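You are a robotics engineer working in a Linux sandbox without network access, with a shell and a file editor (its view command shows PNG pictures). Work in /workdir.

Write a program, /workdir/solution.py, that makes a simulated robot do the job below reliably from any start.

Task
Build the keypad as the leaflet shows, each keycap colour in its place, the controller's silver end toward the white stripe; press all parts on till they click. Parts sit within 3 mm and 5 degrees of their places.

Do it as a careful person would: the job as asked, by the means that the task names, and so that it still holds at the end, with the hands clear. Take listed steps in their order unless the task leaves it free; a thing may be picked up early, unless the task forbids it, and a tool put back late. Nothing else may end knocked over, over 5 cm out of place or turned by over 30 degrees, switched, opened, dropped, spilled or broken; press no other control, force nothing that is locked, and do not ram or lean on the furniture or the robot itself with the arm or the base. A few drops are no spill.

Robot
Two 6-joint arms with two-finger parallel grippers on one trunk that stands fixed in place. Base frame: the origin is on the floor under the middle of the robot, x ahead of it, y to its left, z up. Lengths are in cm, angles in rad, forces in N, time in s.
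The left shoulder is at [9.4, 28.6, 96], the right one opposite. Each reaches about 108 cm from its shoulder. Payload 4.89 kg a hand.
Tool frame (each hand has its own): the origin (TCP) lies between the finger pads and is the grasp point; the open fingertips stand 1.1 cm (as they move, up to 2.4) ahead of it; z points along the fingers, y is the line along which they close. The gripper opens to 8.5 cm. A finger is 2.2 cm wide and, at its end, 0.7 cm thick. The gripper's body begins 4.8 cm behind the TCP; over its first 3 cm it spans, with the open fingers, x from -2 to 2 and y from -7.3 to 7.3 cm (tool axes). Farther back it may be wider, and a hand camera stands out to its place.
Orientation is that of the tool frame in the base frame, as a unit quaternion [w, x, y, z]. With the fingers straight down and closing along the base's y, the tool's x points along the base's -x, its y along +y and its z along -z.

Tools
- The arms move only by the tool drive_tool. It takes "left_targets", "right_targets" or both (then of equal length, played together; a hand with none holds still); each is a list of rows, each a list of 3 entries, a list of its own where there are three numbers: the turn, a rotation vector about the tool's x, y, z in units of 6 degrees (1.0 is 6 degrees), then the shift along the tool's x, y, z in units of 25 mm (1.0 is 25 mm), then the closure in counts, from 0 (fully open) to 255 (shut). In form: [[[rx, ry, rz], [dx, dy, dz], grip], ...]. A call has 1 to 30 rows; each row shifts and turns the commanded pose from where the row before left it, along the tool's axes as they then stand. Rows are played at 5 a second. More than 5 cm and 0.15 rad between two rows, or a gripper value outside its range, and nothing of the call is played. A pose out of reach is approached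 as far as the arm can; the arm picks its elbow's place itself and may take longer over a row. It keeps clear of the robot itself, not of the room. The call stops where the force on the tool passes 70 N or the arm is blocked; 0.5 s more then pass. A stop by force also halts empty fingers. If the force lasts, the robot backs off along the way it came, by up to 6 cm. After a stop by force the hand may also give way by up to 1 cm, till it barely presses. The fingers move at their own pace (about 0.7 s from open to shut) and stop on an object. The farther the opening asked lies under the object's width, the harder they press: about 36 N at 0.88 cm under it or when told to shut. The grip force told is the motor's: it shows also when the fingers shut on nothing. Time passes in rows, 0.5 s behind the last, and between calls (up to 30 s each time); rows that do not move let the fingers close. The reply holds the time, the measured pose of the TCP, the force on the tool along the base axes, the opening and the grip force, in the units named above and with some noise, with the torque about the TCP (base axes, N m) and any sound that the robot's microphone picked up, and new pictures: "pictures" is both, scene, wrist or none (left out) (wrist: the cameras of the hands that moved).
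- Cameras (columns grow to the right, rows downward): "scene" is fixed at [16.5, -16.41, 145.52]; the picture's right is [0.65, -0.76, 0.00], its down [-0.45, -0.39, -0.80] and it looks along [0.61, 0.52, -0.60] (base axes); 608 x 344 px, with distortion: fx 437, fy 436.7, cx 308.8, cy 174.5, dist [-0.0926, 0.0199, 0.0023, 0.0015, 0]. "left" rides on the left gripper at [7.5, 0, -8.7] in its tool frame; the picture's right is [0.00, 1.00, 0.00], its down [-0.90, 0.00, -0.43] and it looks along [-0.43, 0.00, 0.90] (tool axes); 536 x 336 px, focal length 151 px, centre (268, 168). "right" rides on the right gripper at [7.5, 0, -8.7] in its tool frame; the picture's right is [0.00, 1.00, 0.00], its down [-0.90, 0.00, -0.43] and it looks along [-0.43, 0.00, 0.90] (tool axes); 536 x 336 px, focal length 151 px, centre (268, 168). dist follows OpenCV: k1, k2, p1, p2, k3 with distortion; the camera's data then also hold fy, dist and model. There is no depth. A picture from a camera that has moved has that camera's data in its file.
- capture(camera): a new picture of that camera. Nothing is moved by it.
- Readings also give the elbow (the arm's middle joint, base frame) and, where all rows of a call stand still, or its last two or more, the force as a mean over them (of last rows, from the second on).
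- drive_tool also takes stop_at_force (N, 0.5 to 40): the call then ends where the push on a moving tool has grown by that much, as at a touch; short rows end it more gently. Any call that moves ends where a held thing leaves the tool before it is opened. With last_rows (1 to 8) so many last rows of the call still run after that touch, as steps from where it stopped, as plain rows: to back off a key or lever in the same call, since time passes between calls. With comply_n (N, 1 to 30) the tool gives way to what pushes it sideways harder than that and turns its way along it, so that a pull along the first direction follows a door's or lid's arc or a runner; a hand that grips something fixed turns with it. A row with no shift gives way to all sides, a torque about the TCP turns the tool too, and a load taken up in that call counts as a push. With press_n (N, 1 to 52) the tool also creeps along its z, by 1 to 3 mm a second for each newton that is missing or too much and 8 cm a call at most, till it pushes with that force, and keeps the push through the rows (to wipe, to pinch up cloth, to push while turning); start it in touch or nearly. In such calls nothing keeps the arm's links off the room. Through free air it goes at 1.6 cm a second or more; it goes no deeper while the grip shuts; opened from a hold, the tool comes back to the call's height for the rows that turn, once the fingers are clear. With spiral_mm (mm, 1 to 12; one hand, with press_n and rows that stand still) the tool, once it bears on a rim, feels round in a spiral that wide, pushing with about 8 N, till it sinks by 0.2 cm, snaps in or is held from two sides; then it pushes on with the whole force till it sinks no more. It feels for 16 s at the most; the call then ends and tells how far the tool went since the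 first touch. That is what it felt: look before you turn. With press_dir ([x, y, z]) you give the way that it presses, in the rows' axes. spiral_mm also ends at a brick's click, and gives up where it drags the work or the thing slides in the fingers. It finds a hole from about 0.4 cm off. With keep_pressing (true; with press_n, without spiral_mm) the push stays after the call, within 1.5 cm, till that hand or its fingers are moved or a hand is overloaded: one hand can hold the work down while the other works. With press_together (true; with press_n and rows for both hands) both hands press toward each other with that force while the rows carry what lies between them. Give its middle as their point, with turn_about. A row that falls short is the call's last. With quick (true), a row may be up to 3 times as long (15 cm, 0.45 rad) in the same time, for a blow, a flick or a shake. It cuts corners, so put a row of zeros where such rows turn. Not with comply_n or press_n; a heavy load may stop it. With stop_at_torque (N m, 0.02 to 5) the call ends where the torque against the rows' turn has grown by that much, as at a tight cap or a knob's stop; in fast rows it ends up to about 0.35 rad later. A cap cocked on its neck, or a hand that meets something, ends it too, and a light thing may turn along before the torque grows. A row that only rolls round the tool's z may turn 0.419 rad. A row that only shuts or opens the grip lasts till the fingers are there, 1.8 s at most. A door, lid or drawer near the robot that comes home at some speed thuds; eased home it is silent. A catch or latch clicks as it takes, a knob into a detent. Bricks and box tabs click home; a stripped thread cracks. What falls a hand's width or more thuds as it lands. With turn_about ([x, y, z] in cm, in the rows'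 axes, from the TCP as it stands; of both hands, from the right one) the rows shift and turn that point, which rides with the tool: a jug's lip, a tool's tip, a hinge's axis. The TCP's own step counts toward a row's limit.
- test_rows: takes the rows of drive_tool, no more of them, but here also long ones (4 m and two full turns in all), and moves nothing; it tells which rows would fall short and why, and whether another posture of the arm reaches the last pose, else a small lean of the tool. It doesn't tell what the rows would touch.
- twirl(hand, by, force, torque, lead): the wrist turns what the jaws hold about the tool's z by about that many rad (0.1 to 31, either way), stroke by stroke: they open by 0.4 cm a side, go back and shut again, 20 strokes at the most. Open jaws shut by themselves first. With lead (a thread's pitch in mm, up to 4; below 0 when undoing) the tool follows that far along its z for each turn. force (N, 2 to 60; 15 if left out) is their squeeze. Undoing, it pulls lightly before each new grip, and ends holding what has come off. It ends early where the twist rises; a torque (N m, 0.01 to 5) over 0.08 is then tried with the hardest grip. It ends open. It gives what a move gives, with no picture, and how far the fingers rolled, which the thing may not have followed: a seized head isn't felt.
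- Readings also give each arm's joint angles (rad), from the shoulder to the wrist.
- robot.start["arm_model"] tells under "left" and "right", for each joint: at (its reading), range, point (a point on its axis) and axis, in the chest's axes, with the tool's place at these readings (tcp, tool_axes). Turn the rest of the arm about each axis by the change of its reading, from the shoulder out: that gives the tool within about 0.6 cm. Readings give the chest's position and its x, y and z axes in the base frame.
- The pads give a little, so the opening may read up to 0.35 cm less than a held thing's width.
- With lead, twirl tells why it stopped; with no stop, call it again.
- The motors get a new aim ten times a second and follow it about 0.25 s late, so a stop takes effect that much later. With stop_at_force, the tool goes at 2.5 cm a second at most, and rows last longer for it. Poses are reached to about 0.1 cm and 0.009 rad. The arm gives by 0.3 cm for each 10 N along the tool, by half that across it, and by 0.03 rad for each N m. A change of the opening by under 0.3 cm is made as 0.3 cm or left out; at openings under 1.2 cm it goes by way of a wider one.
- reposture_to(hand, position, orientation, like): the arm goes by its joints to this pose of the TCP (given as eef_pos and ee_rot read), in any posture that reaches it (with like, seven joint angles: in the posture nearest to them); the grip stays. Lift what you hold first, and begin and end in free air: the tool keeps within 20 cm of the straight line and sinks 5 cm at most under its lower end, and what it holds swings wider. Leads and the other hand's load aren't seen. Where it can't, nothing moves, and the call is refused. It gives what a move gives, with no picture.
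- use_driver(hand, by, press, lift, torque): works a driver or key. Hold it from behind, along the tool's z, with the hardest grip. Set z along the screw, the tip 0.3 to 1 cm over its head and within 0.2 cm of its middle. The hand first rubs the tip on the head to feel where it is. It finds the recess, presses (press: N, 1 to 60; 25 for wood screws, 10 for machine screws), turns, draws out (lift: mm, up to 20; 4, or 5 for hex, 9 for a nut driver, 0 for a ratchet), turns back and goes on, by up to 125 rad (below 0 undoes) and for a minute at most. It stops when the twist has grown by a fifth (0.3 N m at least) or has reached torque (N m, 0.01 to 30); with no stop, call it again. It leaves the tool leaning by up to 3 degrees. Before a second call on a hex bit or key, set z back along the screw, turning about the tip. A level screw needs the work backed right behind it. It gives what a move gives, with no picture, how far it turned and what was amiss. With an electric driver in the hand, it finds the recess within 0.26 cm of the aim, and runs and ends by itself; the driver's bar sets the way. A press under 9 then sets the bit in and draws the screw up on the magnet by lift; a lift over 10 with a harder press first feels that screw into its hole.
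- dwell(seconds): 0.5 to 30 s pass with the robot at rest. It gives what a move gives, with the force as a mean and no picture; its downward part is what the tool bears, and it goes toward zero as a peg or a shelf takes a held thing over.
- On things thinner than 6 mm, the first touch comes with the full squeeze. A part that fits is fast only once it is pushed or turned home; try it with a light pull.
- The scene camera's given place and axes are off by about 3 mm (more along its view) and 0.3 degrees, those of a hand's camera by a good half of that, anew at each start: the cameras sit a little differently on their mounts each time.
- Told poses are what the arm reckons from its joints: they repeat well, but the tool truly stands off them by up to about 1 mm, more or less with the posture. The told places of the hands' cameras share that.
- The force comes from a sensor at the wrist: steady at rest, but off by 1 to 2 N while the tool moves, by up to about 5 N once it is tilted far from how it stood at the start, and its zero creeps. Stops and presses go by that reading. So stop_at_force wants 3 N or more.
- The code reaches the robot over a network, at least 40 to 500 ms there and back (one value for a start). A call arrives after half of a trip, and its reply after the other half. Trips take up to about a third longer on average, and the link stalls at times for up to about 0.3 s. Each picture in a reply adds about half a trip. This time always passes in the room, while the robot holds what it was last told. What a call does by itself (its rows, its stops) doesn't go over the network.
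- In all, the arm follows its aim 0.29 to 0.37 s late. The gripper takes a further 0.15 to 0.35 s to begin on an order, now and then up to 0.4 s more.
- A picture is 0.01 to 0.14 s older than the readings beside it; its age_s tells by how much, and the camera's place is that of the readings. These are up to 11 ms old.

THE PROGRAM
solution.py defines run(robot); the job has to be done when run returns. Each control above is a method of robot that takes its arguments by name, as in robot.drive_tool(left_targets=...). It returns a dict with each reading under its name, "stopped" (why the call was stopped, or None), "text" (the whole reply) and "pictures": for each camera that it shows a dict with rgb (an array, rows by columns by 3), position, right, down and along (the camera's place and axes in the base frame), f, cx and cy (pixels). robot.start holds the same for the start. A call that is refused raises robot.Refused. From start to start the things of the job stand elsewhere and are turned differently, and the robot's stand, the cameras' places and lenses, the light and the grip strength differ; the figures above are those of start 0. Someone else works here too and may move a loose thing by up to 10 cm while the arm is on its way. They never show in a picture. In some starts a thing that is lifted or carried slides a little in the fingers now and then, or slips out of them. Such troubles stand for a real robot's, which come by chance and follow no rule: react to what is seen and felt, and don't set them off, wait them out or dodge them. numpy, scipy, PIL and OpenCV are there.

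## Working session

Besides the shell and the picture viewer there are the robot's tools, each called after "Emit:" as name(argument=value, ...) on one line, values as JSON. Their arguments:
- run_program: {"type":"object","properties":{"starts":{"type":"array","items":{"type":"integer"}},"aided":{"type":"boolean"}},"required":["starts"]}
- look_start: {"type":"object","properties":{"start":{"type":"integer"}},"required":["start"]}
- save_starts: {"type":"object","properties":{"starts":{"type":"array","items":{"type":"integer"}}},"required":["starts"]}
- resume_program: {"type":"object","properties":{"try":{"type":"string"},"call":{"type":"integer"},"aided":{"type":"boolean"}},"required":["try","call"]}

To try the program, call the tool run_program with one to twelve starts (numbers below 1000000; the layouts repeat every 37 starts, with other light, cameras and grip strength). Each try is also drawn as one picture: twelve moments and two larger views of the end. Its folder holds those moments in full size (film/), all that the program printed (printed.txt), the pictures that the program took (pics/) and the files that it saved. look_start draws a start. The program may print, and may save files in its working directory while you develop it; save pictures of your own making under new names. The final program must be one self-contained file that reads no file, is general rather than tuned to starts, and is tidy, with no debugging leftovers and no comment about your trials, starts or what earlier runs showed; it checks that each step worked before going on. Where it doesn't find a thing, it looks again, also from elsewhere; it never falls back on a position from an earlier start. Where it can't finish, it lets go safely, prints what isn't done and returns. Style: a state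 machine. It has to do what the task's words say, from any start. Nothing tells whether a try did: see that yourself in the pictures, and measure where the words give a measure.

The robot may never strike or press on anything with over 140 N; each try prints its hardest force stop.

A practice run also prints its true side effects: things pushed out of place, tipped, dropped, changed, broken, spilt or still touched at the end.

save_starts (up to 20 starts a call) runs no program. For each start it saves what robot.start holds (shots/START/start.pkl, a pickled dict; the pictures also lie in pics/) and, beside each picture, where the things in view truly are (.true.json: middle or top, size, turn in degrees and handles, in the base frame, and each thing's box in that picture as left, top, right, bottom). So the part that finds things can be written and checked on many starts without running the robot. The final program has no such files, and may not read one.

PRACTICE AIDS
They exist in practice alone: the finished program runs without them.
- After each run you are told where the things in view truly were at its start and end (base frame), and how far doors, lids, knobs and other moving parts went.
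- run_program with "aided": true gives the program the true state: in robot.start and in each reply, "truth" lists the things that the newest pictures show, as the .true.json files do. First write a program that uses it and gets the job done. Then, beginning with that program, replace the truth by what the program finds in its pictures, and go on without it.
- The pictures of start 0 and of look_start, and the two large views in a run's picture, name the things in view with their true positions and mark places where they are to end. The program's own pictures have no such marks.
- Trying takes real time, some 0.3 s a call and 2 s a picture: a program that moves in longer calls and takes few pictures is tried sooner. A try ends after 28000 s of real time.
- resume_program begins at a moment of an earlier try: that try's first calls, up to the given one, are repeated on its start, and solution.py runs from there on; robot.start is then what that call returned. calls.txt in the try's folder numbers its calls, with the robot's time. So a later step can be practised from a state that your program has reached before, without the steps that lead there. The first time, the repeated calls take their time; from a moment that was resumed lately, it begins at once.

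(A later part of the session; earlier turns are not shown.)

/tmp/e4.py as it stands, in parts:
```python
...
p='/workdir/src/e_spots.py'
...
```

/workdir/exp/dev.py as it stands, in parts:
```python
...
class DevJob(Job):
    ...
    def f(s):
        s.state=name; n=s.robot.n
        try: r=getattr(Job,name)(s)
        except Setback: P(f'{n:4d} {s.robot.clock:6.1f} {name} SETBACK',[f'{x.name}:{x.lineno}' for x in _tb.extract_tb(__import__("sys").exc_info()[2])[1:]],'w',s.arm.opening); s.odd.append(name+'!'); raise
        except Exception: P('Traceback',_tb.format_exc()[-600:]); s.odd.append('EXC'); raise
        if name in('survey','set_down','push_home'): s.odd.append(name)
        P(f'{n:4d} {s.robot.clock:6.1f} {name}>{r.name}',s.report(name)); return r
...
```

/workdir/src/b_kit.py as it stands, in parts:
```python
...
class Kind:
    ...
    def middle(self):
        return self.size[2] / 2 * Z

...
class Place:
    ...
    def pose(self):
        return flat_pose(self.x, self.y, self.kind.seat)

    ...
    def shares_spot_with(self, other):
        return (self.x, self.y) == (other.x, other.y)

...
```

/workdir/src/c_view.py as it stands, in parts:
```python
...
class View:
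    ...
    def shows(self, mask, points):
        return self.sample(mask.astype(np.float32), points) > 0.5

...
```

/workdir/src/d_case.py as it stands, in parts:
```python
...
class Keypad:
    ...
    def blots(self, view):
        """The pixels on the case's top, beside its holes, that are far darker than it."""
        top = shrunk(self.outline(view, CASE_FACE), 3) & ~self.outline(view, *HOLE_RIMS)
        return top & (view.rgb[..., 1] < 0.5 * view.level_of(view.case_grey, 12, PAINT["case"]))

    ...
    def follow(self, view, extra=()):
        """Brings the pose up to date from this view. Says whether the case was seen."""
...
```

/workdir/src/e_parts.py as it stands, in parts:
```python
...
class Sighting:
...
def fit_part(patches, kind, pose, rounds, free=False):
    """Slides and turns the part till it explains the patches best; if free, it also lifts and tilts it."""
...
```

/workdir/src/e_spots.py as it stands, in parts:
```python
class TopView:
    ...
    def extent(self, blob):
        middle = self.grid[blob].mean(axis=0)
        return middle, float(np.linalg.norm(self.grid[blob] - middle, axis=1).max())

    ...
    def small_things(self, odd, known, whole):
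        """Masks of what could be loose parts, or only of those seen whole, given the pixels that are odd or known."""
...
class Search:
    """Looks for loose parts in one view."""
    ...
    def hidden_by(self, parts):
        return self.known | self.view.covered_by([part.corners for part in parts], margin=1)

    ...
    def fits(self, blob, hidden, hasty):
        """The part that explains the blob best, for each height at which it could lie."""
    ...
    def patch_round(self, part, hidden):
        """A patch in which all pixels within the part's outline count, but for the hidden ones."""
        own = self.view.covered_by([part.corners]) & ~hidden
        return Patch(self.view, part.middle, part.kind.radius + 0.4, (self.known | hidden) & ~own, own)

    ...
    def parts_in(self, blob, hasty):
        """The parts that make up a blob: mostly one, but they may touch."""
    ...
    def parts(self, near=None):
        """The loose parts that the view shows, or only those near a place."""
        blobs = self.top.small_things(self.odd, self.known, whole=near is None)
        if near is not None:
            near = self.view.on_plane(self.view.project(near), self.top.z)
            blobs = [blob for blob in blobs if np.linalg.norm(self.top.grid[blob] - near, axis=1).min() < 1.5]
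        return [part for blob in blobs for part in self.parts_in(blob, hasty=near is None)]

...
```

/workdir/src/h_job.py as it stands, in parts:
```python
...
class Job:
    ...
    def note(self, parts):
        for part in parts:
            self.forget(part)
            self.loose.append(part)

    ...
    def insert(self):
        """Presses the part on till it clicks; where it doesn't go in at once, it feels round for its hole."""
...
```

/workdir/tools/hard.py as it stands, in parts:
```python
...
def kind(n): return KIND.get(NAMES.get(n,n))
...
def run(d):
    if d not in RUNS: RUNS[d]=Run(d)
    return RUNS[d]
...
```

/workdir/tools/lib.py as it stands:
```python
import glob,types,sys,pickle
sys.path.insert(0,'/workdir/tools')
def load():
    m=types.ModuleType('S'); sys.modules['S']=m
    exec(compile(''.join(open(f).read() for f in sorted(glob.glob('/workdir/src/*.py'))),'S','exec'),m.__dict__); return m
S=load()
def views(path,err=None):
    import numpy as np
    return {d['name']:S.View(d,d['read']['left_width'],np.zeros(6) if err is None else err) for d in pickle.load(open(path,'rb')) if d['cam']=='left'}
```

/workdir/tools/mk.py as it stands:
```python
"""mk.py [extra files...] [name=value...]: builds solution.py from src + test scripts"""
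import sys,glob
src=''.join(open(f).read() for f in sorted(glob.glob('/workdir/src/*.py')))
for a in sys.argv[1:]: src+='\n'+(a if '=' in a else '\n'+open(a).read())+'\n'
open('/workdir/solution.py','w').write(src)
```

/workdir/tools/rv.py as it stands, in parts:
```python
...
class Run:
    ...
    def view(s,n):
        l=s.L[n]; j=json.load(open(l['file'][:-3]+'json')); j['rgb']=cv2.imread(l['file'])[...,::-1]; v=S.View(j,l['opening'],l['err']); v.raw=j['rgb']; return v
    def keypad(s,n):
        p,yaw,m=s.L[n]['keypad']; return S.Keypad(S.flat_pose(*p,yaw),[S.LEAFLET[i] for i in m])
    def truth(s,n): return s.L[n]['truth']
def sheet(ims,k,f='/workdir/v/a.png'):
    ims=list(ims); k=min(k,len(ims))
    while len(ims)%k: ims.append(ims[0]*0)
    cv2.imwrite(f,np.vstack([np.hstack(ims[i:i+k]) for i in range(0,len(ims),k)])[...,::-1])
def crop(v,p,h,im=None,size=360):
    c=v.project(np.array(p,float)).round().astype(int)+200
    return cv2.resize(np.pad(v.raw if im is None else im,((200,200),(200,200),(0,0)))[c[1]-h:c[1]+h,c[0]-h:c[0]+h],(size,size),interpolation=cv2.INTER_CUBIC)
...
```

```bash
cd /workdir && for r in runs/0{21,22,23,24,25}_start*; do n=$(grep -c -i "pop" $r/note.txt 2>/dev/null); c=$(grep -c -i "pop" $r/calls.txt 2>/dev/null); [ "$n$c" != "00" -a "$n$c" != "0" ] && echo $r note=$n calls=$c; done; head -5 runs/025_start86/calls.txt | cut -c1-200
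```

```text
runs/025_start86 note=2 calls=0
1 2.8 s drive_tool
2 5.6 s drive_tool
3 5.9 s capture
4 7.9 s drive_tool
5 8.2 s capture
```

```bash
cd /workdir && grep -n -i "pop" runs/025_start86/note.txt | cut -c1-220; grep -n -E "^ ?(5[3-9][0-9]|6[0-1][0-9]) |\[5[4-9][0-9]\]|DROP controller" runs/025_start86/note.txt | cut -c1-230 | head -40; cat runs/025_start86/printed.txt | tail -3
```

```text
217:   [564] STOP  pop [81.31, 38.52, 79.62] [1.1, -1.0, 6.9]
317:   [797] press 27 5 at [80.98 48.1  80.49] gap 1.27 pop  [' [0.37, 0.32, 0.05]'] F [-5.1, 2.9, 9.6] w 1.95
204: 530 1119.1 insert>CHOOSE 
205: 534 1119.1 choose>APPROACH controller at (+0.0, +0.0) [63.38 56.56 74.71] 0.85
206: 534 1124.8 approach>GRIP [63.35 56.51 74.71] tilt 0 share 0.82 open True raised False ERR [0.05 0.11 0.11] yaw -0 true tilt 0 | direct True yaw -89 lean 0>0 cost 0.8 spare 0.0 play 1.2
207: 536 1134.1 grip>CARRY w 1.89 (1.86) f 36.1 hold [-0.05 -0.    2.79]
208:DROP controller at (+0.0, +0.0) keypad [80.02 39.49]
209: 542 1143.2 recover>CHOOSE 
210: 545 1143.2 choose>APPROACH controller at (+0.0, +0.0) [80.76 37.96 76.71] 0.75
211: 545 1154.3 approach>GRIP [80.81 37.95 76.63] tilt 175 share 0.89 open False raised True ERR [0.01 0.05 0.03] yaw 179 true tilt 177 | direct False yaw 18 lean 0>0 cost 16.0 spare 0.0 play 1.2
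212:   [552] STOP stopped in row 1 (left hand): the held thing left the tool; the commanded pose is now the measured one None [80.84, 37.82, 79.69] [1.2, -0.3, 1.5]
213: 549 1169.9 grip SETBACK ['grip:1601'] w 1.01
214: 554 1172.9 recover>CHOOSE 
215: 557 1172.9 choose>APPROACH controller at (+0.0, +0.0) [80.51 38.45 76.71] 0.80
216: 557 1184.1 approach>GRIP [80.53 38.43 76.6 ] tilt 172 share 0.87 open False raised True ERR [0.03 0.03 0.  ] yaw -180 true tilt 177 | direct False yaw 13 lean 0>0 cost 19.1 spare 0.0 play 1.2
217:   [564] STOP  pop [81.31, 38.52, 79.62] [1.1, -1.0, 6.9]
218: 561 1200.3 grip SETBACK ['grip:1601'] w 1.01
219: 566 1203.2 recover>CHOOSE 
220: 569 1203.2 choose>APPROACH controller at (+0.0, +0.0) [80.3  39.03 76.71] 0.83
221: 569 1212.6 approach>GRIP [80.34 38.99 76.58] tilt 170 share 0.85 open False raised True ERR [ 0.04 -0.01 -0.02] yaw 1 true tilt 177 | direct False yaw 22 lean -12>-12 cost 16.8 spare 0.1 play 1.2
222: 573 1230.8 grip SETBACK ['grip:1601'] w 1.01
223: 578 1233.8 recover>CHOOSE 
224: 581 1233.8 choose>SURVEY controller at (+0.0, +0.0) [80.34 38.99 76.58] 0.85
225: 581 1239.3 survey>CHOOSE 
226: 585 1239.3 choose>SURVEY controller at (+0.0, +0.0) [80.34 38.99 76.58] 0.85
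227: 585 1247.2 survey>CHOOSE 
228: 587 1247.2 choose>SURVEY controller at (+0.0, +0.0) [80.34 38.99 76.58] 0.85
229: 587 1257.0 survey>CHOOSE 
230: 589 1257.0 choose>SURVEY controller at (+0.0, +0.0) [80.34 38.99 76.58] 0.85
231: 589 1260.6 survey>CHOOSE 
232: 591 1260.6 choose>SURVEY controller at (+0.0, +0.0) [80.34 38.99 76.58] 0.85
233: 591 1263.5 survey>CHOOSE 
234: 593 1263.5 choose>SURVEY controller at (+0.0, +0.0) [80.34 38.99 76.58] 0.85
235: 593 1270.9 survey>CHOOSE 
236: 595 1270.9 choose>SURVEY controller at (+0.0, +0.0) [80.34 38.99 76.58] 0.85
237: 595 1276.0 survey>CHOOSE 
238: 597 1276.0 choose>SURVEY controller at (+0.0, +0.0) [80.34 38.99 76.58] 0.85
239: 597 1281.8 survey>CHOOSE 
240: 599 1281.8 choose>APPROACH controller at (+0.0, +0.0) [80.42 39.56 76.71] 0.90
241: 599 1291.9 approach>GRIP [80.54 39.52 76.63] tilt 171 share 0.87 open False raised True ERR [0.04 0.02 0.03] yaw 1 true tilt 177 | direct False yaw 27 lean -12>-12 cost 18.1 spare 0.1 play 1.2
243: 603 1306.6 grip SETBACK ['grip:1607', 'check:1394'] w 0.0
244: 607 1309.8 recover>CHOOSE 
The keypad is built.
calls 1037 cpu 287 {'grip!': 12, 'set_down': 18, 'survey': 28, 'push_home': 1, 'set_down!': 1}
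```

```bash
cd /workdir/tools && export OMP_NUM_THREADS=1 OPENBLAS_NUM_THREADS=1 && python - <<'E'
from rv import *
R=Run('025_start86')
ns=[n for n in sorted(R.L) if 535<n<700]
print(ns)
sel=ns[::max(len(ns)//12,1)][:12]
ims=[]
for n in sel:
    v=R.view(n); k=R.keypad(n)
    im=np.ascontiguousarray(crop(v,k.pose((0,0,3)),95,size=300)); cv2.putText(im,f"{n} {R.L[n]['state']}",(4,16),0,.55,(255,255,0),1); ims.append(im)
sheet(ims,4)
E
```

```text
[536, 545, 547, 549, 557, 559, 561, 569, 571, 573, 581, 583, 585, 587, 589, 591, 593, 595, 597, 599, 601, 603, 610, 612, 614, 620, 627, 629, 635, 637, 646, 655, 657, 659, 665, 672, 674, 680, 682, 690, 692]Traceback (most recent call last):
  File "<stdin>", line 9, in <module>
  File "/workdir/tools/rv.py", line 20, in crop
    return cv2.resize(np.pad(v.raw if im is None else im,((200,200),(200,200),(0,0)))[c[1]-h:c[1]+h,c[0]-h:c[0]+h],(size,size),interpolation=cv2.INTER_CUBIC)
           ~~~~~~~~~~^^^^^^^^^^^^^^^^^^^^^^^^^^^^^^^^^^^^^^^^^^^^^^^^^^^^^^^^^^^^^^^^^^^^^^^^^^^^^^^^^^^^^^^^^^^^^^^^^^^^^^^^^^^^^^^^^^^^^^^^^^^^^^^^^^^^^^^^
cv2.error: OpenCV(4.12.0) /io/opencv/modules/imgproc/src/resize.cpp:4208: error: (-215:Assertion failed) !ssize.empty() in function 'resize'
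```

```bash
cd /workdir/tools && export OMP_NUM_THREADS=1 OPENBLAS_NUM_THREADS=1 && python - <<'E'
from rv import *
R=Run('025_start86')
sel=[545,557,569,599,610,646,682,690]+[n for n in sorted(R.L) if 780<n<860][::4][:4]
ims=[]
for n in sel:
    v=R.view(n); k=R.keypad(n)
    try: im=np.ascontiguousarray(crop(v,k.pose((0,0,3)),95,size=300))
    except Exception: im=np.zeros((300,300,3),np.uint8)
    cv2.putText(im,f"{n} {R.L[n]['state']}",(4,16),0,.55,(255,255,0),1); ims.append(im)
sheet(ims,4)
E
```

```text
(no output)
```

View /workdir/v/a.png

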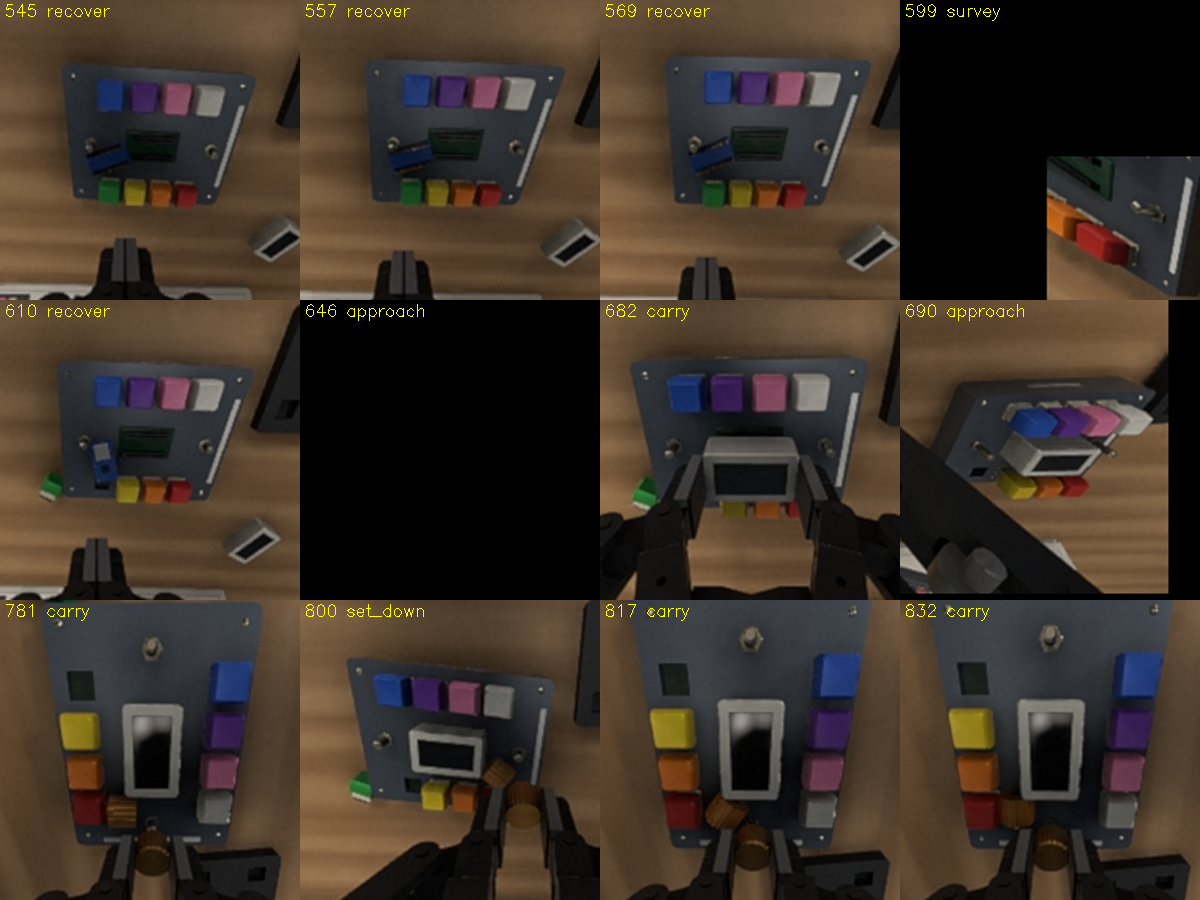

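```bash
cd /workdir && awk 'NR>=274 && NR<=300' runs/025_start86/note.txt | cut -c1-200; sed -n '561,567p;603,608p' runs/025_start86/calls.txt | tr '\n' ';'
```

```text
 688 1491.1 approach>GRIP [67.5  18.55 74.98] tilt 0 share 0.85 open True raised False  | direct True yaw 1 lean 0>0 cost 0.3 spare 0.0 play 1.2
 692 1501.8 grip>CARRY w 1.99 (2.02) f 35.8 hold [-0.    0.    2.77]
DROP knob at (-4.9, +0.0) seat [80.07 47.44]
 698 1510.1 recover>CHOOSE 
 701 1510.1 choose>APPROACH knob at (-4.9, +0.0) [70.62 28.59 74.98] 0.84
 701 1518.2 approach>GRIP [70.72 28.47 74.98] tilt 0 share 0.80 open True raised False  | direct True yaw 7 lean 0>0 cost 0.3 spare 0.0 play 1.2
 705 1526.6 grip>CARRY w 1.95 (2.12) f 36.3 hold [-0.03  0.    2.79]
 709 1533.3 carry>INSERT CERR [0.  0.1] -0.1 foot-seat [ 0.02 -0.01  1.68] case [79.3 42.8] 
   [715] press 7 None at [79.5  47.64 80.82] gap 1.67 None  [] F [0.3, -0.2, 6.9] w 1.95
   [716] press 7 4 at [79.12 47.1  80.27] gap 1.12 None it sank and bears again,  [' [-0.35, -0.55, -0.52]'] F [1.3, 1.2, 1.6] w 1.95
   [717] press 27 5 at [78.31 46.94 79.9 ] gap 0.75 None  [' [-0.83, -0.13, -0.36]'] F [4.2, -4.0, 11.2] w 1.95
 714 1568.9 insert>CARRY 
 718 1581.3 carry>INSERT CERR [0.01 0.03] -0.3 foot-seat [-0.03 -0.01  1.53] case [79.41 43.33] 
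   [728] press 7 None at [79.7  48.22 80.43] gap 1.28 None  [] F [-1.0, -0.3, 7.4] w 1.95
   [729] press 7 4 at [79.28 48.57 80.1 ] gap 0.95 None  [' [-0.41, 0.36, -0.34]'] F [-2.4, 1.0, 8.8] w 1.95
   [730] press 27 5 at [79.77 48.76 79.96] gap 0.81 None  [' [0.49, 0.19, -0.14]'] F [-1.7, 2.5, 9.6] w 1.95
 727 1619.5 insert>SET_DOWN 
 731 1634.9 set_down>CHOOSE [77.13 29.61 74.98] tilt 0 yaw -90
 738 1634.9 choose>APPROACH knob at (-4.9, +0.0) [77.13 29.61 74.98] 1.00
 738 1642.8 approach>GRIP [77.15 29.65 74.98] tilt 0 share 0.82 open True raised False  | direct True yaw 7 lean 0>0 cost 0.3 spare 0.0 play 1.2
 742 1653.6 grip>CARRY w 1.95 (2.12) f 35.7 hold [-0.08  0.    2.75]
 746 1660.1 carry>INSERT CERR [0.03 0.1 ] -0.9 foot-seat [0.01 0.01 1.4 ] case [79.83 43.1 ] 
   [752] press 7 None at [80.39 47.92 80.41] gap 1.30 None  [] F [-0.8, 0.1, 7.2] w 1.95
   [753] press 7 4 at [80.4  47.83 80.43] gap 1.32 None  [' [0.0, -0.11, -0.01]'] F [1.6, 0.4, 8.5] w 1.95
   [754] press 27 5 at [80.2  47.26 80.42] gap 1.31 None  [' [-0.19, -0.57, -0.01]'] F [1.6, -1.7, 9.3] w 1.95
 751 1698.2 insert>CARRY 
 755 1702.8 carry>INSERT CERR [0.03 0.1 ] 0.1 foot-seat [-0.    0.04  1.37] case [79.83 43.1 ] 
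561 1184.3 s capture;562 1190.1 s drive_tool;563 1194.6 s drive_tool;564 1196.7 s drive_tool;565 1198.8 s drive_tool;566 1200.3 s drive_tool;567 1201.6 s drive_tool;603 1292.1 s capture;604 1298.5 s drive_tool;605 1303.0 s drive_tool;606 1305.0 s drive_tool;607 1306.6 s drive_tool;608 1307.9 s drive_tool;
```

```bash
cd /workdir && python tools/mk.py exp/dev.py && cd tools && cat lib.py && export OMP_NUM_THREADS=1 OPENBLAS_NUM_THREADS=1 && python - <<'E'
from rv import *
R=Run('025_start86')
ns=[n for n in sorted(R.L) if 696<n<740]
ims=[]
for n in ns:
    v=R.view(n); k=R.keypad(n); k.follow(v); t=time.time()
    ps=S.Search(v,k).parts()
    print(n,R.L[n]['state'],[(p.kind.name,p.middle.round(1).tolist(),round(p.share,2),p.raised) for p in ps],round(time.time()-t,1),[ (t['centre'],t['tilt']) for t in R.truth(n) if 'knob' in t['name']])
    if len(ims)<4:
        try: im=np.ascontiguousarray(crop(v,k.pose((-4,0,3)),70,size=300))
        except Exception: continue
        cv2.putText(im,f"{n} {R.L[n]['state']}",(4,16),0,.55,(255,255,0),1); ims.append(im)
sheet(ims,4)
E
```

```text
import glob,types,sys,pickle
sys.path.insert(0,'/workdir/tools')
def load():
    m=types.ModuleType('S'); sys.modules['S']=m
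    exec(compile(''.join(open(f).read() for f in sorted(glob.glob('/workdir/src/*.py'))),'S','exec'),m.__dict__); return m
S=load()
def views(path,err=None):
    import numpy as np
    return {d['name']:S.View(d,d['read']['left_width'],np.zeros(6) if err is None else err) for d in pickle.load(open(path,'rb')) if d['cam']=='left'}
701 recover [] 0.1 []
703 approach [('knob', [70.7, 28.4, 75.0], 0.85, np.False_)] 0.1 []
705 approach [('knob', [70.8, 28.5, 75.0], 0.83, np.False_)] 0.1 []
711 carry [] 0.1 []
713 carry [] 0.1 []
720 carry [] 0.3 []
722 carry [('knob', [81.4, 47.2, 77.1], np.float64(0.8), np.True_)] 0.5 []
724 carry [] 0.1 []
726 carry [] 0.1 []
733 set_down [] 0.1 []
```

View /workdir/v/a.png

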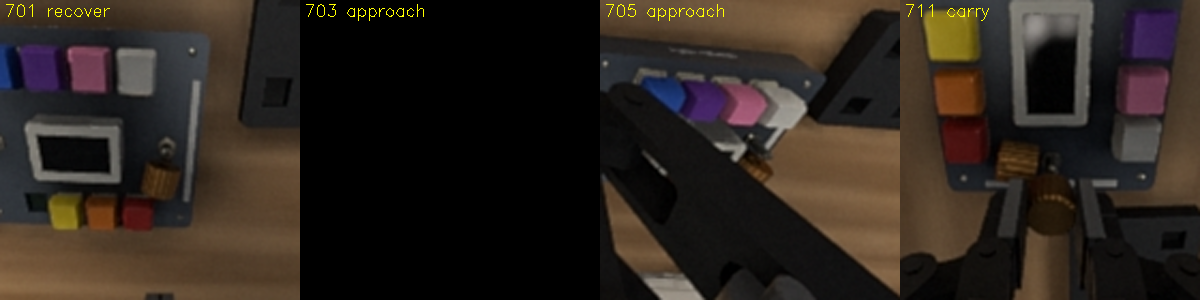

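```bash
cd /workdir/tools && export OMP_NUM_THREADS=1 OPENBLAS_NUM_THREADS=1 && python - <<'E'
from rv import *
R=Run('025_start86')
ims=[]
for n in (701,720):
    v=R.view(n); k=R.keypad(n); k.follow(v); s=S.Search(v,k)
    p=k.pose((-4,0,3))
    for m in (None,v.wood,s.odd,s.known):
        im=v.raw.copy()
        if m is not None: im[m]=(0.5*im[m]+(127,0,127)).astype(np.uint8)
        ims.append(crop(v,p,60,im,size=300))
    top=s.top
    print([ (top.extent(b),b.sum()/36) for b in top.small_things(s.odd,s.known,True)], [ (top.extent(b),b.sum()/36) for b in top.small_things(s.odd,s.known,False)])
    for b in top.small_things(s.odd,s.known,False): print([(f.kind.name,f.middle,f.share) for f in s.fits(b,s.hidden_by([]),True)])
sheet(ims,4)
E
```

```text
[((array([84.  , 34.2 , 74.91]), 1.825704418552297), np.float64(5.472222222222222)), ((array([80.68, 46.36, 74.91]), 6.083981504405433), np.float64(18.11111111111111))] [((array([70.62, 28.57, 74.91]), 1.6036746236037314), np.float64(5.388888888888889)), ((array([84.  , 34.2 , 74.91]), 1.825704418552297), np.float64(5.472222222222222)), ((array([80.68, 46.36, 74.91]), 6.083981504405433), np.float64(18.11111111111111))]
[('knob', array([70.6 , 28.59, 74.98]), 0.8279091606273762)]
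[]
[]
[((array([65.02, 38.96, 74.91]), 2.6274522734555066), np.float64(6.694444444444445)), ((array([74.72, 41.08, 74.91]), 1.184810670674807), np.float64(1.4166666666666667)), ((array([83.95, 43.41, 74.91]), 1.1186549463033009), np.float64(1.1111111111111112)), ((array([74.81, 43.75, 74.91]), 0.9290088685761355), np.float64(0.9444444444444444)), ((array([84.42, 49.7 , 74.91]), 1.3123278625433548), np.float64(2.1944444444444446))] [((array([83.84, 34.52, 74.91]), 1.6022370161391652), np.float64(5.194444444444445)), ((array([65.02, 38.96, 74.91]), 2.6274522734555066), np.float64(6.694444444444445)), ((array([74.72, 41.08, 74.91]), 1.184810670674807), np.float64(1.4166666666666667)), ((array([79.44, 48.47, 74.91]), 6.465579076384372), np.float64(29.13888888888889)), ((array([83.95, 43.41, 74.91]), 1.1186549463033009), np.float64(1.1111111111111112)), ((array([74.81, 43.75, 74.91]), 0.9290088685761355), np.float64(0.9444444444444444)), ((array([84.42, 49.7 , 74.91]), 1.3123278625433548), np.float64(2.1944444444444446)), ((array([60.06, 51.33, 74.91]), 0.9141483468901169), np.float64(1.5))]
[]
[]
[]
[]
[('knob', array([83.14, 41.99, 76.98]), np.float64(0.048166952703372214)), ('knob', array([82.64, 41.66, 78.48]), np.float64(0.02674964563012346))]
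[]
[]
[]
```

View /workdir/v/a.png

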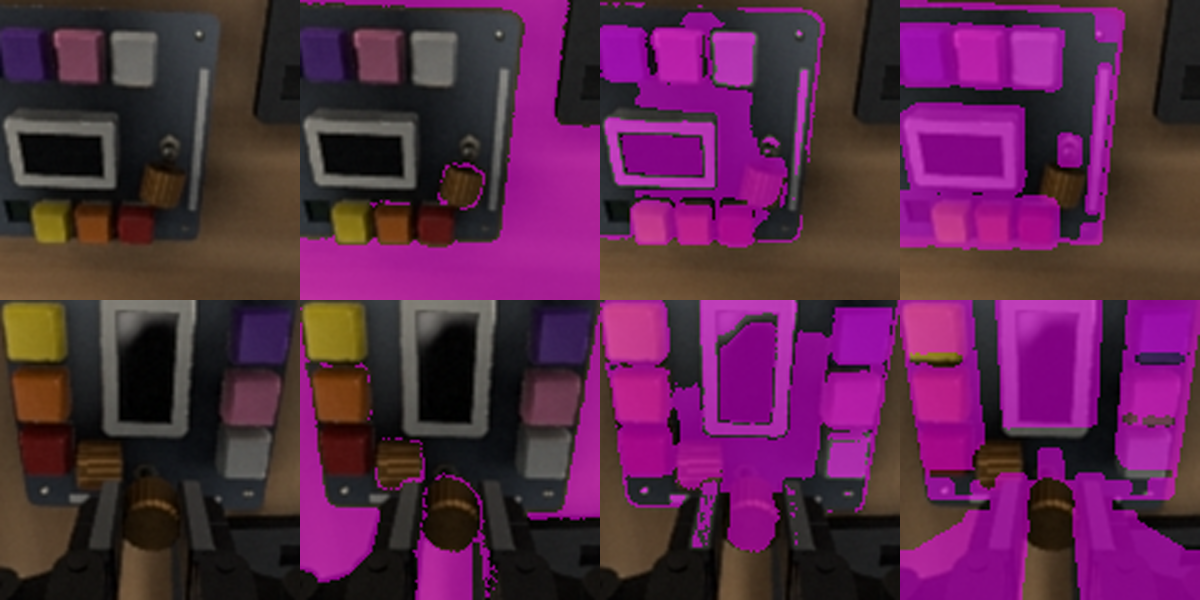

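```bash
cd /workdir && cd tools && cat hard.py | head -60 && cat fp.py && cat > conf.py <<'E'
from rv import *
rows=[]
for d in sorted(glob.glob('/workdir/runs/02[235]_start*')):
    R=Run(d.split('/')[-1])
    for n,l in R.L.items():
        if l['state'] not in('survey','recover') or not l['keypad'] or len(l['keypad'][2])<12: continue
        v=R.view(n); k=R.keypad(n)
        if np.linalg.norm((v.tool.p-k.pose.p)[:2])>7 or not k.follow(v): continue
        s=S.Search(v,k)
        for i,p in enumerate(k.mounted):
            if any(o.shares_spot_with(p) for o in k.mounted[i+1:]): continue
            pose=k.pose@p.pose; patch=s.patch_round(S.Sighting(p.kind,pose),v.own_hand)
            vis=1-v.shows(v.own_hand,pose(p.kind.corners)[None]).mean()
            if not patch.usable: rows.append((d[-11:],n,p.kind.name,vis,-1,0)); continue
            f=S.fit_part([patch],p.kind,pose,5); rows.append((d[-11:],n,p.kind.name,vis,f.share,np.linalg.norm(f.pose.p-pose.p)))
pickle.dump(rows,open('/tmp/conf.pkl','wb'))
for kind in sorted({r[2] for r in rows}):
    a=np.array([r[4:] for r in rows if r[2]==kind and r[3]>.99]); print(kind,len(a),'share q',np.quantile(a[:,0],[0,.02,.1,.5]),'dist q',np.quantile(a[:,1],[.5,.9,.98,1]),'ok',((a[:,0]>.45)&(a[:,1]<.35)).mean().round(3))
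print([(r[0],r[1],r[2],round(r[4],2),round(r[5],2)) for r in rows if r[3]>.99 and (r[4]<.3 or r[5]>.5)][:60])
E
export OMP_NUM_THREADS=1 OPENBLAS_NUM_THREADS=1; time python conf.py
```

```text
"""hard.py build | eval [filter] : hard cases (tipped or raised parts with truth) out of all dev runs"""
from rv import *
import os, multiprocessing as mp
NAMES={'key switch':'switch','controller board':'controller','keypad screen':'screen','brass knob':'knob'}
KIND={k.name:k for k in S.KINDS}
def kind(n): return KIND.get(NAMES.get(n,n))
RUNS={}
def run(d):
    if d not in RUNS: RUNS[d]=Run(d)
    return RUNS[d]
def build():
    out=[]
    for d in sorted(glob.glob('/workdir/runs/0*/looks.pkl')):
        d=d.split('/')[-2]
        if d[:3] in('020',) or d[:3]<'016': continue
        try: R=Run(d)
        except Exception as e: print(d,e); continue
        seen=collections.Counter()
        for n,l in R.L.items():
            if l['state'] not in('approach','recover','survey','calibrate') or not l['truth'] or not l['keypad'] or not np.any(l['err']): continue
            j=json.load(open(l['file'][:-3]+'json')); cam=np.array(j['position']); al=np.array(j['along']); k=R.keypad(n)
            for t in l['truth']:
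                K=kind(t['name'])
                if K is None: continue
                c=np.array(t['centre'])
                if any(p.kind is K and np.linalg.norm(k.pose(p.pose(K.middle))-c)<0.8 for p in k.mounted): continue
                hard=t['tilt']>10 or c[2]-74>K.middle[2]+0.25
                ray=c-cam; dist=np.linalg.norm(ray)
                close=l['state']=='approach' and dist<19 and ray@al/dist>0.93
                far=l['state']!='approach' and np.hypot(*ray[:2])<1.0*-ray[2] and ray@al/dist>0.75
                if not(close or far): continue
                key=(K.name,tuple(c.round(0)),close)
                if not hard and (hash((d,n,t['name']))%1 or np.random.rand()>(0.04 if close else 0.004)): continue
                seen[key]+=1
                if seen[key]>(4 if close else 2): continue
                out.append(dict(run=d,n=n,kind=K.name,c=c,tilt=t['tilt'],close=bool(close),hard=bool(hard)))
    pickle.dump(out,open('/workdir/hard.pkl','wb')); print(len(out),collections.Counter((o['kind'][-6:],o['close'],o['hard']) for o in out))
def one(o):
    R=run(o['run']); v=R.view(o['n']); k=R.keypad(o['n']); k.follow(v); K=KIND[o['kind']]
    hid=v.own_hand[v.covered_by([S.box_corners(*[(x-.6,x+.6) for x in o['c']])])].mean()
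    if hid>0.3: return dict(o,res='hidden')
    s=S.Search(v,k); t=time.process_time()
    kw={'wanted':K} if 'wanted' in S.Search.parts.__code__.co_varnames else {}
    P=s.parts(o['c']); q=v.project(o['c']); sc=np.linalg.norm(v.camera.p-o['c'])/v.f
    P=[p for p in P if np.linalg.norm(v.project(p.middle)-q)*sc<1.2]; good=[p for p in P if p.kind is K]
    res='ok' if good else 'wrong' if P else 'none'; p=(good or P or [None])[0]
    return dict(o,res=res,t=time.process_time()-t,got=p and (p.kind.name[:6],round(np.degrees(p.tilt)),round(p.share,2),round(p.middle[2]-o['c'][2],1)))
def evaluate(f='True',show=True):
    H=[o for o in pickle.load(open('/workdir/hard.pkl','rb')) if eval(f,{},o)]
    with mp.Pool(2) as p: rs=p.map(one,H,chunksize=4)
    pickle.dump(rs,open('/workdir/hard_res.pkl','wb')); C=collections.defaultdict(collections.Counter)
    for r in rs:
        g=(r['kind'][-6:],'close' if r['close'] else 'far','hard' if r['hard'] else 'easy'); C[g][r['res']]+=1
        if r['res']=='ok': C[g]['tiltbad']+=abs(r['got'][1]-r['tilt'])>25; C[g]['sh']+=r['got'][2]
    for g in sorted(C): c=C[g]; print(g,{k:c[k] for k in('ok','wrong','none','tiltbad')},'share %.2f'%(c['sh']/max(c['ok'],1)))
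    return rs
if __name__=='__main__':
    if sys.argv[1]=='build': np.random.seed(0); build()
    else: evaluate(*sys.argv[2:3])
"""fp.py runprefix step : sightings in dev looks that match no part that was gripped in that run"""
from hard import *
import re
def gripped(d):
    out=[];kind=None
    for l in open(f'/workdir/runs/{d}/note.txt'):
        if m:=re.search(r'choose>APPROACH (.*?) at .*\[(.*?)\]',l): kind=m[1]; guess=np.array(m[2].split(),float)
        if m:=re.search(r'approach>GRIP \[(.*?)\]',l): out+=[(kind,np.array(m[1].split(),float)),(kind,guess)]
        if 'approach>CHOOSE' in l: out.append((kind,guess))
    return out
def job(a):
    d,n=a; R=run(d); v=R.view(n); k=R.keypad(n); k.follow(v); t=time.process_time(); P=S.Search(v,k).parts(); G=gripped(d); out=[]
    for p in P:
        if not(d=='021_start14' and p.kind.name[:4] in('swit','blue') and p.share>.7) and not any(kn==p.kind.name and np.linalg.norm((c-p.middle)[:2])<1.5 for kn,c in G): out.append(dict(run=d,n=n,kind=p.kind.name,c=p.middle,tilt=np.degrees(p.tilt),res='fp',got=(p.kind.name[:6],round(p.share,2),p.raised)))
    return out,len(P),time.process_time()-t
if __name__=='__main__':
    A=[]
    for d in sorted(glob.glob(f'/workdir/runs/{sys.argv[1]}*/looks.pkl')):
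        d=d.split('/')[-2]; A+=[(d,n) for n,l in Run(d).L.items() if l['state'] in('approach','recover','survey','push_home') and np.any(l['err'])]
    A=A[::int(sys.argv[2])]
    with mp.Pool(2) as p: rs=p.map(job,A,4)
    F=[x for r in rs for x in r[0]]; pickle.dump(F,open('/workdir/hard_res.pkl','wb')); print(len(A),'views',sum(r[1] for r in rs),'sightings',len(F),'false; cpu',np.quantile([r[2] for r in rs],[.5,.9,1]))
blue keycap 111 share q [0.8  0.85 0.86 0.92] dist q [0.03 0.08 0.1  0.12] ok 1.0
controller 60 share q [-0.22 -0.2  -0.14  0.81] dist q [0.06 0.59 0.95 1.86] ok 0.833
green keycap 138 share q [0.11 0.2  0.36 0.92] dist q [0.05 0.13 0.4  0.57] ok 0.891
knob 27 share q [0.39 0.43 0.52 0.75] dist q [0.08 0.14 0.26 0.3 ] ok 0.963
orange keycap 139 share q [0.5  0.63 0.86 0.92] dist q [0.04 0.12 0.16 0.17] ok 1.0
pink keycap 129 share q [0.53 0.82 0.9  0.93] dist q [0.03 0.06 0.09 0.11] ok 1.0
purple keycap 124 share q [0.53 0.86 0.9  0.93] dist q [0.03 0.07 0.12 0.14] ok 1.0
red keycap 146 share q [-0.06  0.    0.73  0.88] dist q [0.07 0.15 1.12 1.73] ok 0.966
screen 31 share q [0.47 0.56 0.77 0.86] dist q [0.03 0.04 0.08 0.09] ok 1.0
switch 25 share q [0.15 0.39 0.73 0.92] dist q [0.04 0.13 0.17 0.18] ok 0.96
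white keycap 134 share q [0.18 0.72 0.83 0.91] dist q [0.04 0.07 0.12 0.16] ok 0.993
yellow keycap 138 share q [0.61 0.77 0.89 0.93] dist q [0.04 0.1  0.14 0.18] ok 1.0
[('023_start73', 500, 'switch', 0.15, np.float64(0.18)), ('023_start73', 605, 'controller', -0.22, np.float64(0.96)), ('023_start73', 607, 'controller', -0.19, np.float64(0.89)), ('023_start73', 609, 'controller', -0.16, np.float64(0.7)), ('023_start73', 611, 'controller', -0.19, np.float64(0.63)), ('023_start73', 613, 'controller', -0.15, np.float64(0.45)), ('023_start73', 625, 'controller', -0.2, np.float64(0.91)), ('023_start73', 633, 'controller', 0.15, np.float64(1.86)), ('025_start81', 758, 'white keycap', 0.18, np.float64(0.06)), ('025_start85', 389, 'controller', -0.11, np.float64(0.59)), ('025_start85', 391, 'controller', -0.14, np.float64(0.45)), ('025_start85', 393, 'controller', -0.13, np.float64(0.36)), ('025_start86', 610, 'green keycap', 0.11, np.float64(0.57)), ('025_start86', 701, 'green keycap', 0.23, np.float64(0.29)), ('025_start86', 849, 'green keycap', 0.24, np.float64(0.25)), ('025_start86', 851, 'green keycap', 0.11, np.float64(0.26)), ('025_start86', 860, 'green keycap', 0.23, np.float64(0.26)), ('025_start86', 872, 'green keycap', 0.22, np.float64(0.27)), ('025_start86', 885, 'green keycap', 0.22, np.float64(0.29)), ('025_start86', 911, 'green keycap', 0.23, np.float64(0.22)), ('025_start86', 923, 'green keycap', 0.22, np.float64(0.22)), ('025_start86', 940, 'green keycap', 0.24, np.float64(0.33)), ('025_start86', 942, 'green keycap', 0.24, np.float64(0.26)), ('025_start86', 944, 'green keycap', 0.27, np.float64(0.41)), ('025_start86', 946, 'green keycap', 0.15, np.float64(0.4)), ('025_start86', 972, 'red keycap', -0.06, np.float64(1.07)), ('025_start86', 972, 'green keycap', 0.24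, np.float64(0.44)), ('025_start86', 989, 'red keycap', 0.05, np.float64(0.43)), ('025_start87', 604, 'red keycap', 0.0, np.float64(1.73)), ('025_start87', 606, 'red keycap', 0.0, np.float64(1.63)), ('025_start87', 608, 'red keycap', 0.0, np.float64(1.65))]
real	0m36.309s
user	0m36.072s
sys	0m0.814s
```

```bash
cd /workdir/tools && export OMP_NUM_THREADS=1 OPENBLAS_NUM_THREADS=1; time python hard.py build | cut -c1-900; time python hard.py eval "c[2]>76.2"; cp ../hard_res.pkl ../hard_res0.pkl
```

```text
1158 Counter({('switch', True, True): 439, ('roller', True, True): 166, ('keycap', True, True): 135, ('switch', False, True): 126, ('screen', True, True): 87, ('keycap', False, True): 54, ('roller', False, True): 44, ('keycap', True, False): 33, ('screen', False, True): 33, ('switch', True, False): 24, ('keycap', False, False): 6, ('roller', True, False): 6, ('screen', True, False): 2, ('switch', False, False): 2, ('screen', False, False): 1})
('keycap', 'close', 'hard') {'ok': 26, 'wrong': 0, 'none': 0, 'tiltbad': 9} share 0.90
('keycap', 'far', 'hard') {'ok': 13, 'wrong': 0, 'none': 7, 'tiltbad': 4} share 0.91
('roller', 'close', 'hard') {'ok': 25, 'wrong': 0, 'none': 2, 'tiltbad': 4} share 0.76
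('roller', 'far', 'hard') {'ok': 12, 'wrong': 0, 'none': 4, 'tiltbad': 2} share 0.81
('screen', 'close', 'hard') {'ok': 20, 'wrong': 0, 'none': 3, 'tiltbad': 3} share 0.72
('screen', 'far', 'hard') {'ok': 9, 'wrong': 0, 'none': 8, 'tiltbad': 0} share 0.82
('switch', 'close', 'hard') {'ok': 27, 'wrong': 0, 'none': 0, 'tiltbad': 1} share 0.86
('switch', 'far', 'hard') {'ok': 15, 'wrong': 0, 'none': 1, 'tiltbad': 1} share 0.85
real	0m3.467s
user	0m2.394s
sys	0m0.073s

real	1m32.484s
user	3m1.571s
sys	0m0.735s
```

```bash
cd /workdir/tools && export OMP_NUM_THREADS=1 OPENBLAS_NUM_THREADS=1; cat sub.py; cat > strays.py <<'E'
"""recover views right after a forced drop over the keypad: is a part of that kind seen?"""
from hard import *
import re
def cases():
    out=[]
    for d in sorted(glob.glob('/workdir/runs/0*/note.txt')):
        L=open(d).read().split('\n'); d=d.split('/')[-2]
        if d[:3]<'022': continue
        for i,l in enumerate(L):
            if m:=re.match(r'DROP (.*?) at \S+ \S+ (keypad|seat|rim|path) \[(.*?)\]',l):
                n=int(next(x for x in L[i:] if 'recover' in x).split()[0]); ns=[k for k in sorted(run(d).L) if k>n and run(d).L[k]['state']=='recover']
                if ns: out.append((d,ns[0],m[1],m[2],np.array(m[3].split(),float)))
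    return out
def job(a):
    d,n,kn,mode,p=a; R=run(d); v=R.view(n); k=R.keypad(n); k.follow(v); P=S.Search(v,k).parts()
    P=[q for q in P if q.kind.name==kn and np.linalg.norm(q.middle[:2]-p)<7]
    return dict(run=d,n=n,kind=kn,c=np.r_[p,76],tilt=0,res='ok' if P else 'none',got=P and (round(P[0].share,2),P[0].raised))
if __name__=='__main__':
    with mp.Pool(2) as p: rs=p.map(job,cases(),2)
    print(collections.Counter((r['kind'][-6:],r['res']) for r in rs)); print([(r['run'][:3]+'s'+r['run'][9:],r['n'],r['kind']) for r in rs if r['res']!='ok']); pickle.dump(rs,open('/workdir/hard_res.pkl','wb'))
E
time python strays.py; cat hs.py; python hs.py "res!='ok'"
```

```text
def sub(p,*pairs):
    s=open(p).read()
    for a,b in pairs:
        assert s.count(a)==1,(p,a,s.count(a)); s=s.replace(a,b)
    open(p,'w').write(s)
def between(p,a,b,new):
    s=open(p).read(); assert s.count(a)==1,(p,a); i=s.index(a); j=s.index(b,i) if b else len(s); open(p,'w').write(s[:i]+new+s[j:])
Counter({('keycap', 'ok'): 25, ('switch', 'ok'): 23, ('knob', 'ok'): 20, ('switch', 'none'): 15, ('roller', 'ok'): 11, ('keycap', 'none'): 8, ('screen', 'ok'): 5, ('screen', 'none'): 5, ('knob', 'none'): 4, ('roller', 'none'): 1})
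[('022s20', 320, 'red keycap'), ('022s21', 96, 'switch'), ('022s22', 51, 'switch'), ('022s24', 112, 'switch'), ('022s27', 36, 'switch'), ('022s29', 398, 'purple keycap'), ('022s29', 528, 'controller'), ('023s32', 36, 'switch'), ('023s32', 157, 'switch'), ('023s32', 217, 'switch'), ('023s33', 51, 'switch'), ('023s33', 128, 'switch'), ('023s33', 309, 'orange keycap'), ('023s33', 775, 'knob'), ('023s34', 306, 'orange keycap'), ('023s34', 604, 'screen'), ('023s35', 676, 'knob'), ('023s39', 51, 'switch'), ('023s39', 404, 'yellow keycap'), ('023s73', 53, 'switch'), ('023s73', 605, 'screen'), ('025s83', 113, 'switch'), ('025s83', 189, 'switch'), ('025s83', 254, 'orange keycap'), ('025s83', 334, 'yellow keycap'), ('025s85', 516, 'knob'), ('025s86', 701, 'knob'), ('025s87', 118, 'switch'), ('025s87', 604, 'screen'), ('025s88', 320, 'red keycap'), ('025s88', 651, 'screen'), ('025s90', 98, 'switch'), ('025s90', 614, 'screen')]
"""hs.py filter [max] : sheet of hard results"""
from hard import *
rs=[r for r in pickle.load(open('/workdir/hard_res.pkl','rb')) if r['res']!='hidden' and eval(sys.argv[1],{},r)]
M=int(sys.argv[2]) if len(sys.argv)>2 else 50; print(len(rs)); rs=[rs[i] for i in np.unique(np.linspace(0,len(rs)-1,M).astype(int))]; ims=[]
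for r in rs:
    v=run(r['run']).view(r['n']); h=int(np.clip((KIND[r['kind']].radius+1.2)*v.f/np.linalg.norm(v.camera.p-r['c']),12,60)); im=np.ascontiguousarray(crop(v,r['c'],h,np.clip(v.rgb*1.15,0,255).astype(np.uint8),150))
    cv2.putText(im,f"{r['run'][1:].replace('_start','s')} {r['n']} t{r['tilt']:.0f}",(2,11),0,.38,(255,255,0),1); cv2.putText(im,str(r['got'] or '').replace(' ','').replace("'",''),(0,145),0,.36,(0,255,255),1); ims.append(im)
sheet(ims,10)
33
real	1m39.228s
user	3m13.717s
sys	0m0.685s
```

```bash
cd /workdir/tools && export OMP_NUM_THREADS=1 OPENBLAS_NUM_THREADS=1; python - <<'E'
from hard import *
rs=[r for r in pickle.load(open('/workdir/hard_res.pkl','rb')) if r['res']!='ok']; ims=[]
for r in rs:
    v=run(r['run']).view(r['n']); im=np.ascontiguousarray(crop(v,r['c'],62,np.clip(v.rgb*1.15,0,255).astype(np.uint8),210))
    cv2.putText(im,f"{r['run'][1:].replace('_start','s')} {r['n']} {r['kind'][:7]}",(2,11),0,.42,(255,255,0),1); ims.append(im)
sheet(ims,7)
E
```

```text
(no output)
```

View /workdir/v/a.png

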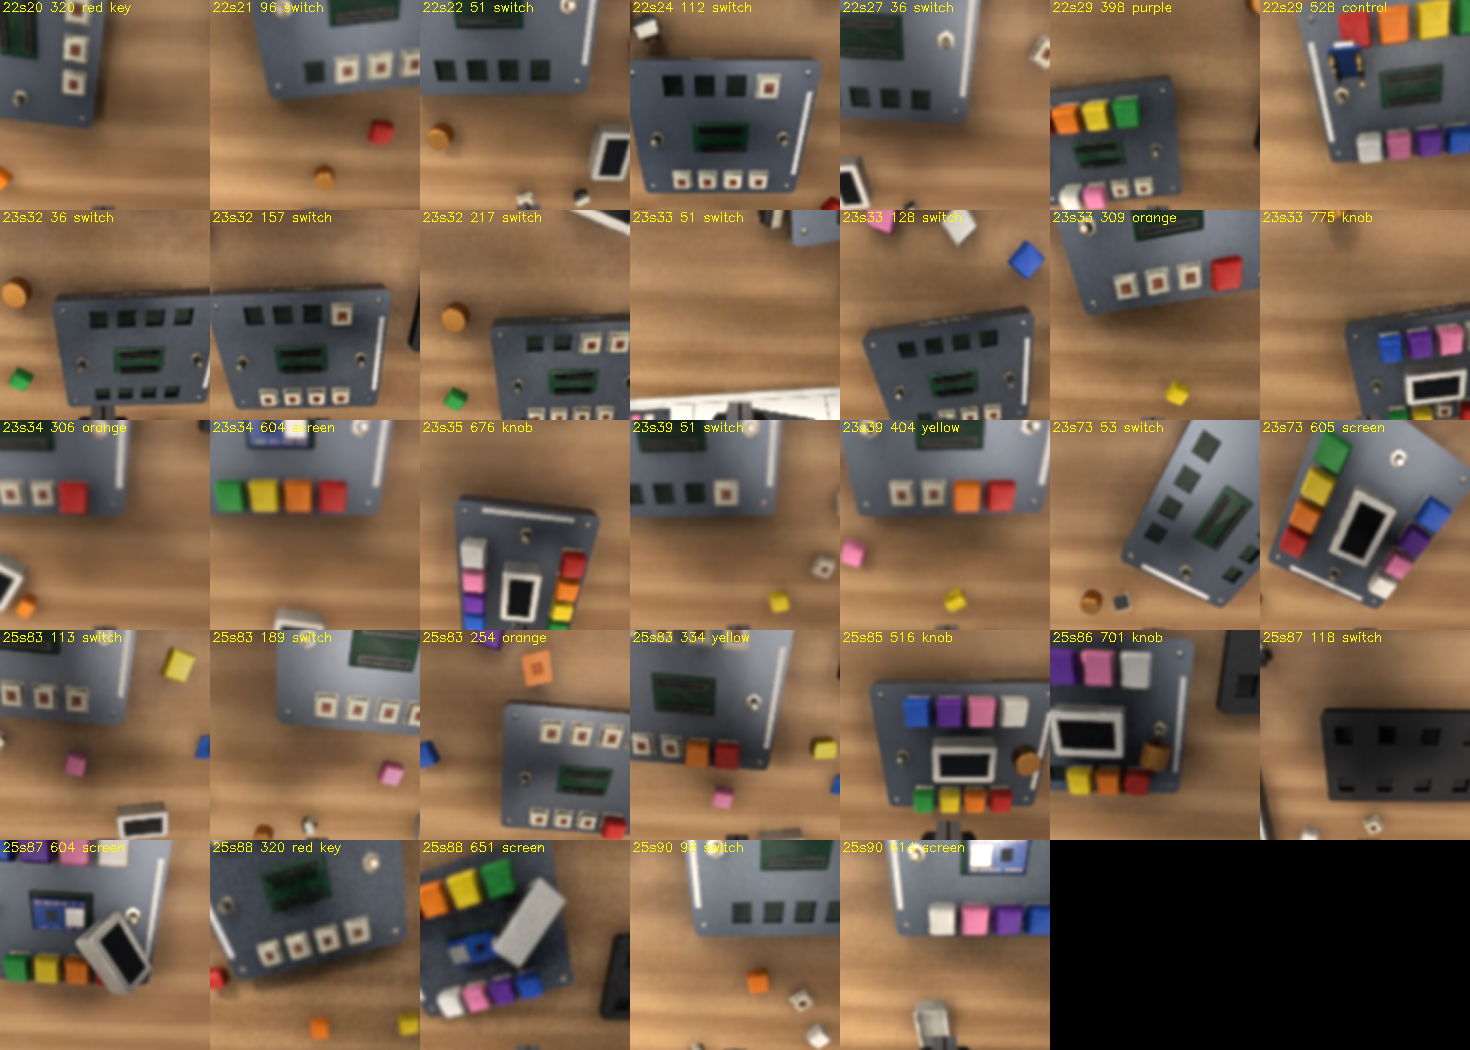

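```bash
cd /workdir/tools && export OMP_NUM_THREADS=1 OPENBLAS_NUM_THREADS=1; cat > /tmp/six.py <<'E'
import sys; sys.path.insert(0,'/workdir/tools')
from hard import *
ims=[]
for d,n in (('022_start29',528),('023_start73',605),('025_start85',516),('025_start86',701),('025_start87',604),('025_start88',651)):
    R=run(d); v=R.view(n); k=R.keypad(n); print(d,k.follow(v),end=' '); s=S.Search(v,k)
    bl=[b for b in s.top.small_things(s.odd,s.known,True) if np.linalg.norm(s.top.extent(b)[0][:2]-k.pose.p[:2])<9]
    print([(round(s.top.extent(b)[1],1),round(b.sum()/36,1),[(p.kind.name,round(p.share,2)) for p in s.parts_in(b,True)]) for b in bl])
    im=np.clip(v.rgb*1.15,0,255).astype(np.uint8); m=s.odd&~s.known; im2=im.copy(); im2[m]=(0.6*im[m]+(100,0,100)).astype(np.uint8); b=k.blots(v)&~s.known; im2[b]=(0,255,0)
    ims.append(crop(v,k.pose((0,0,3)),70,im2,400))
sheet(ims,3)
E
python /tmp/six.py
```

```text
022_start29 True [(1.4, np.float64(4.5), [])]
023_start73 True [(3.3, np.float64(6.1), [])]
025_start85 True []
025_start86 True [(6.1, np.float64(18.1), [])]
025_start87 True [(3.4, np.float64(12.8), []), (1.2, np.float64(3.3), []), (1.2, np.float64(1.4), [])]
025_start88 True [(5.8, np.float64(33.3), [])]
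```

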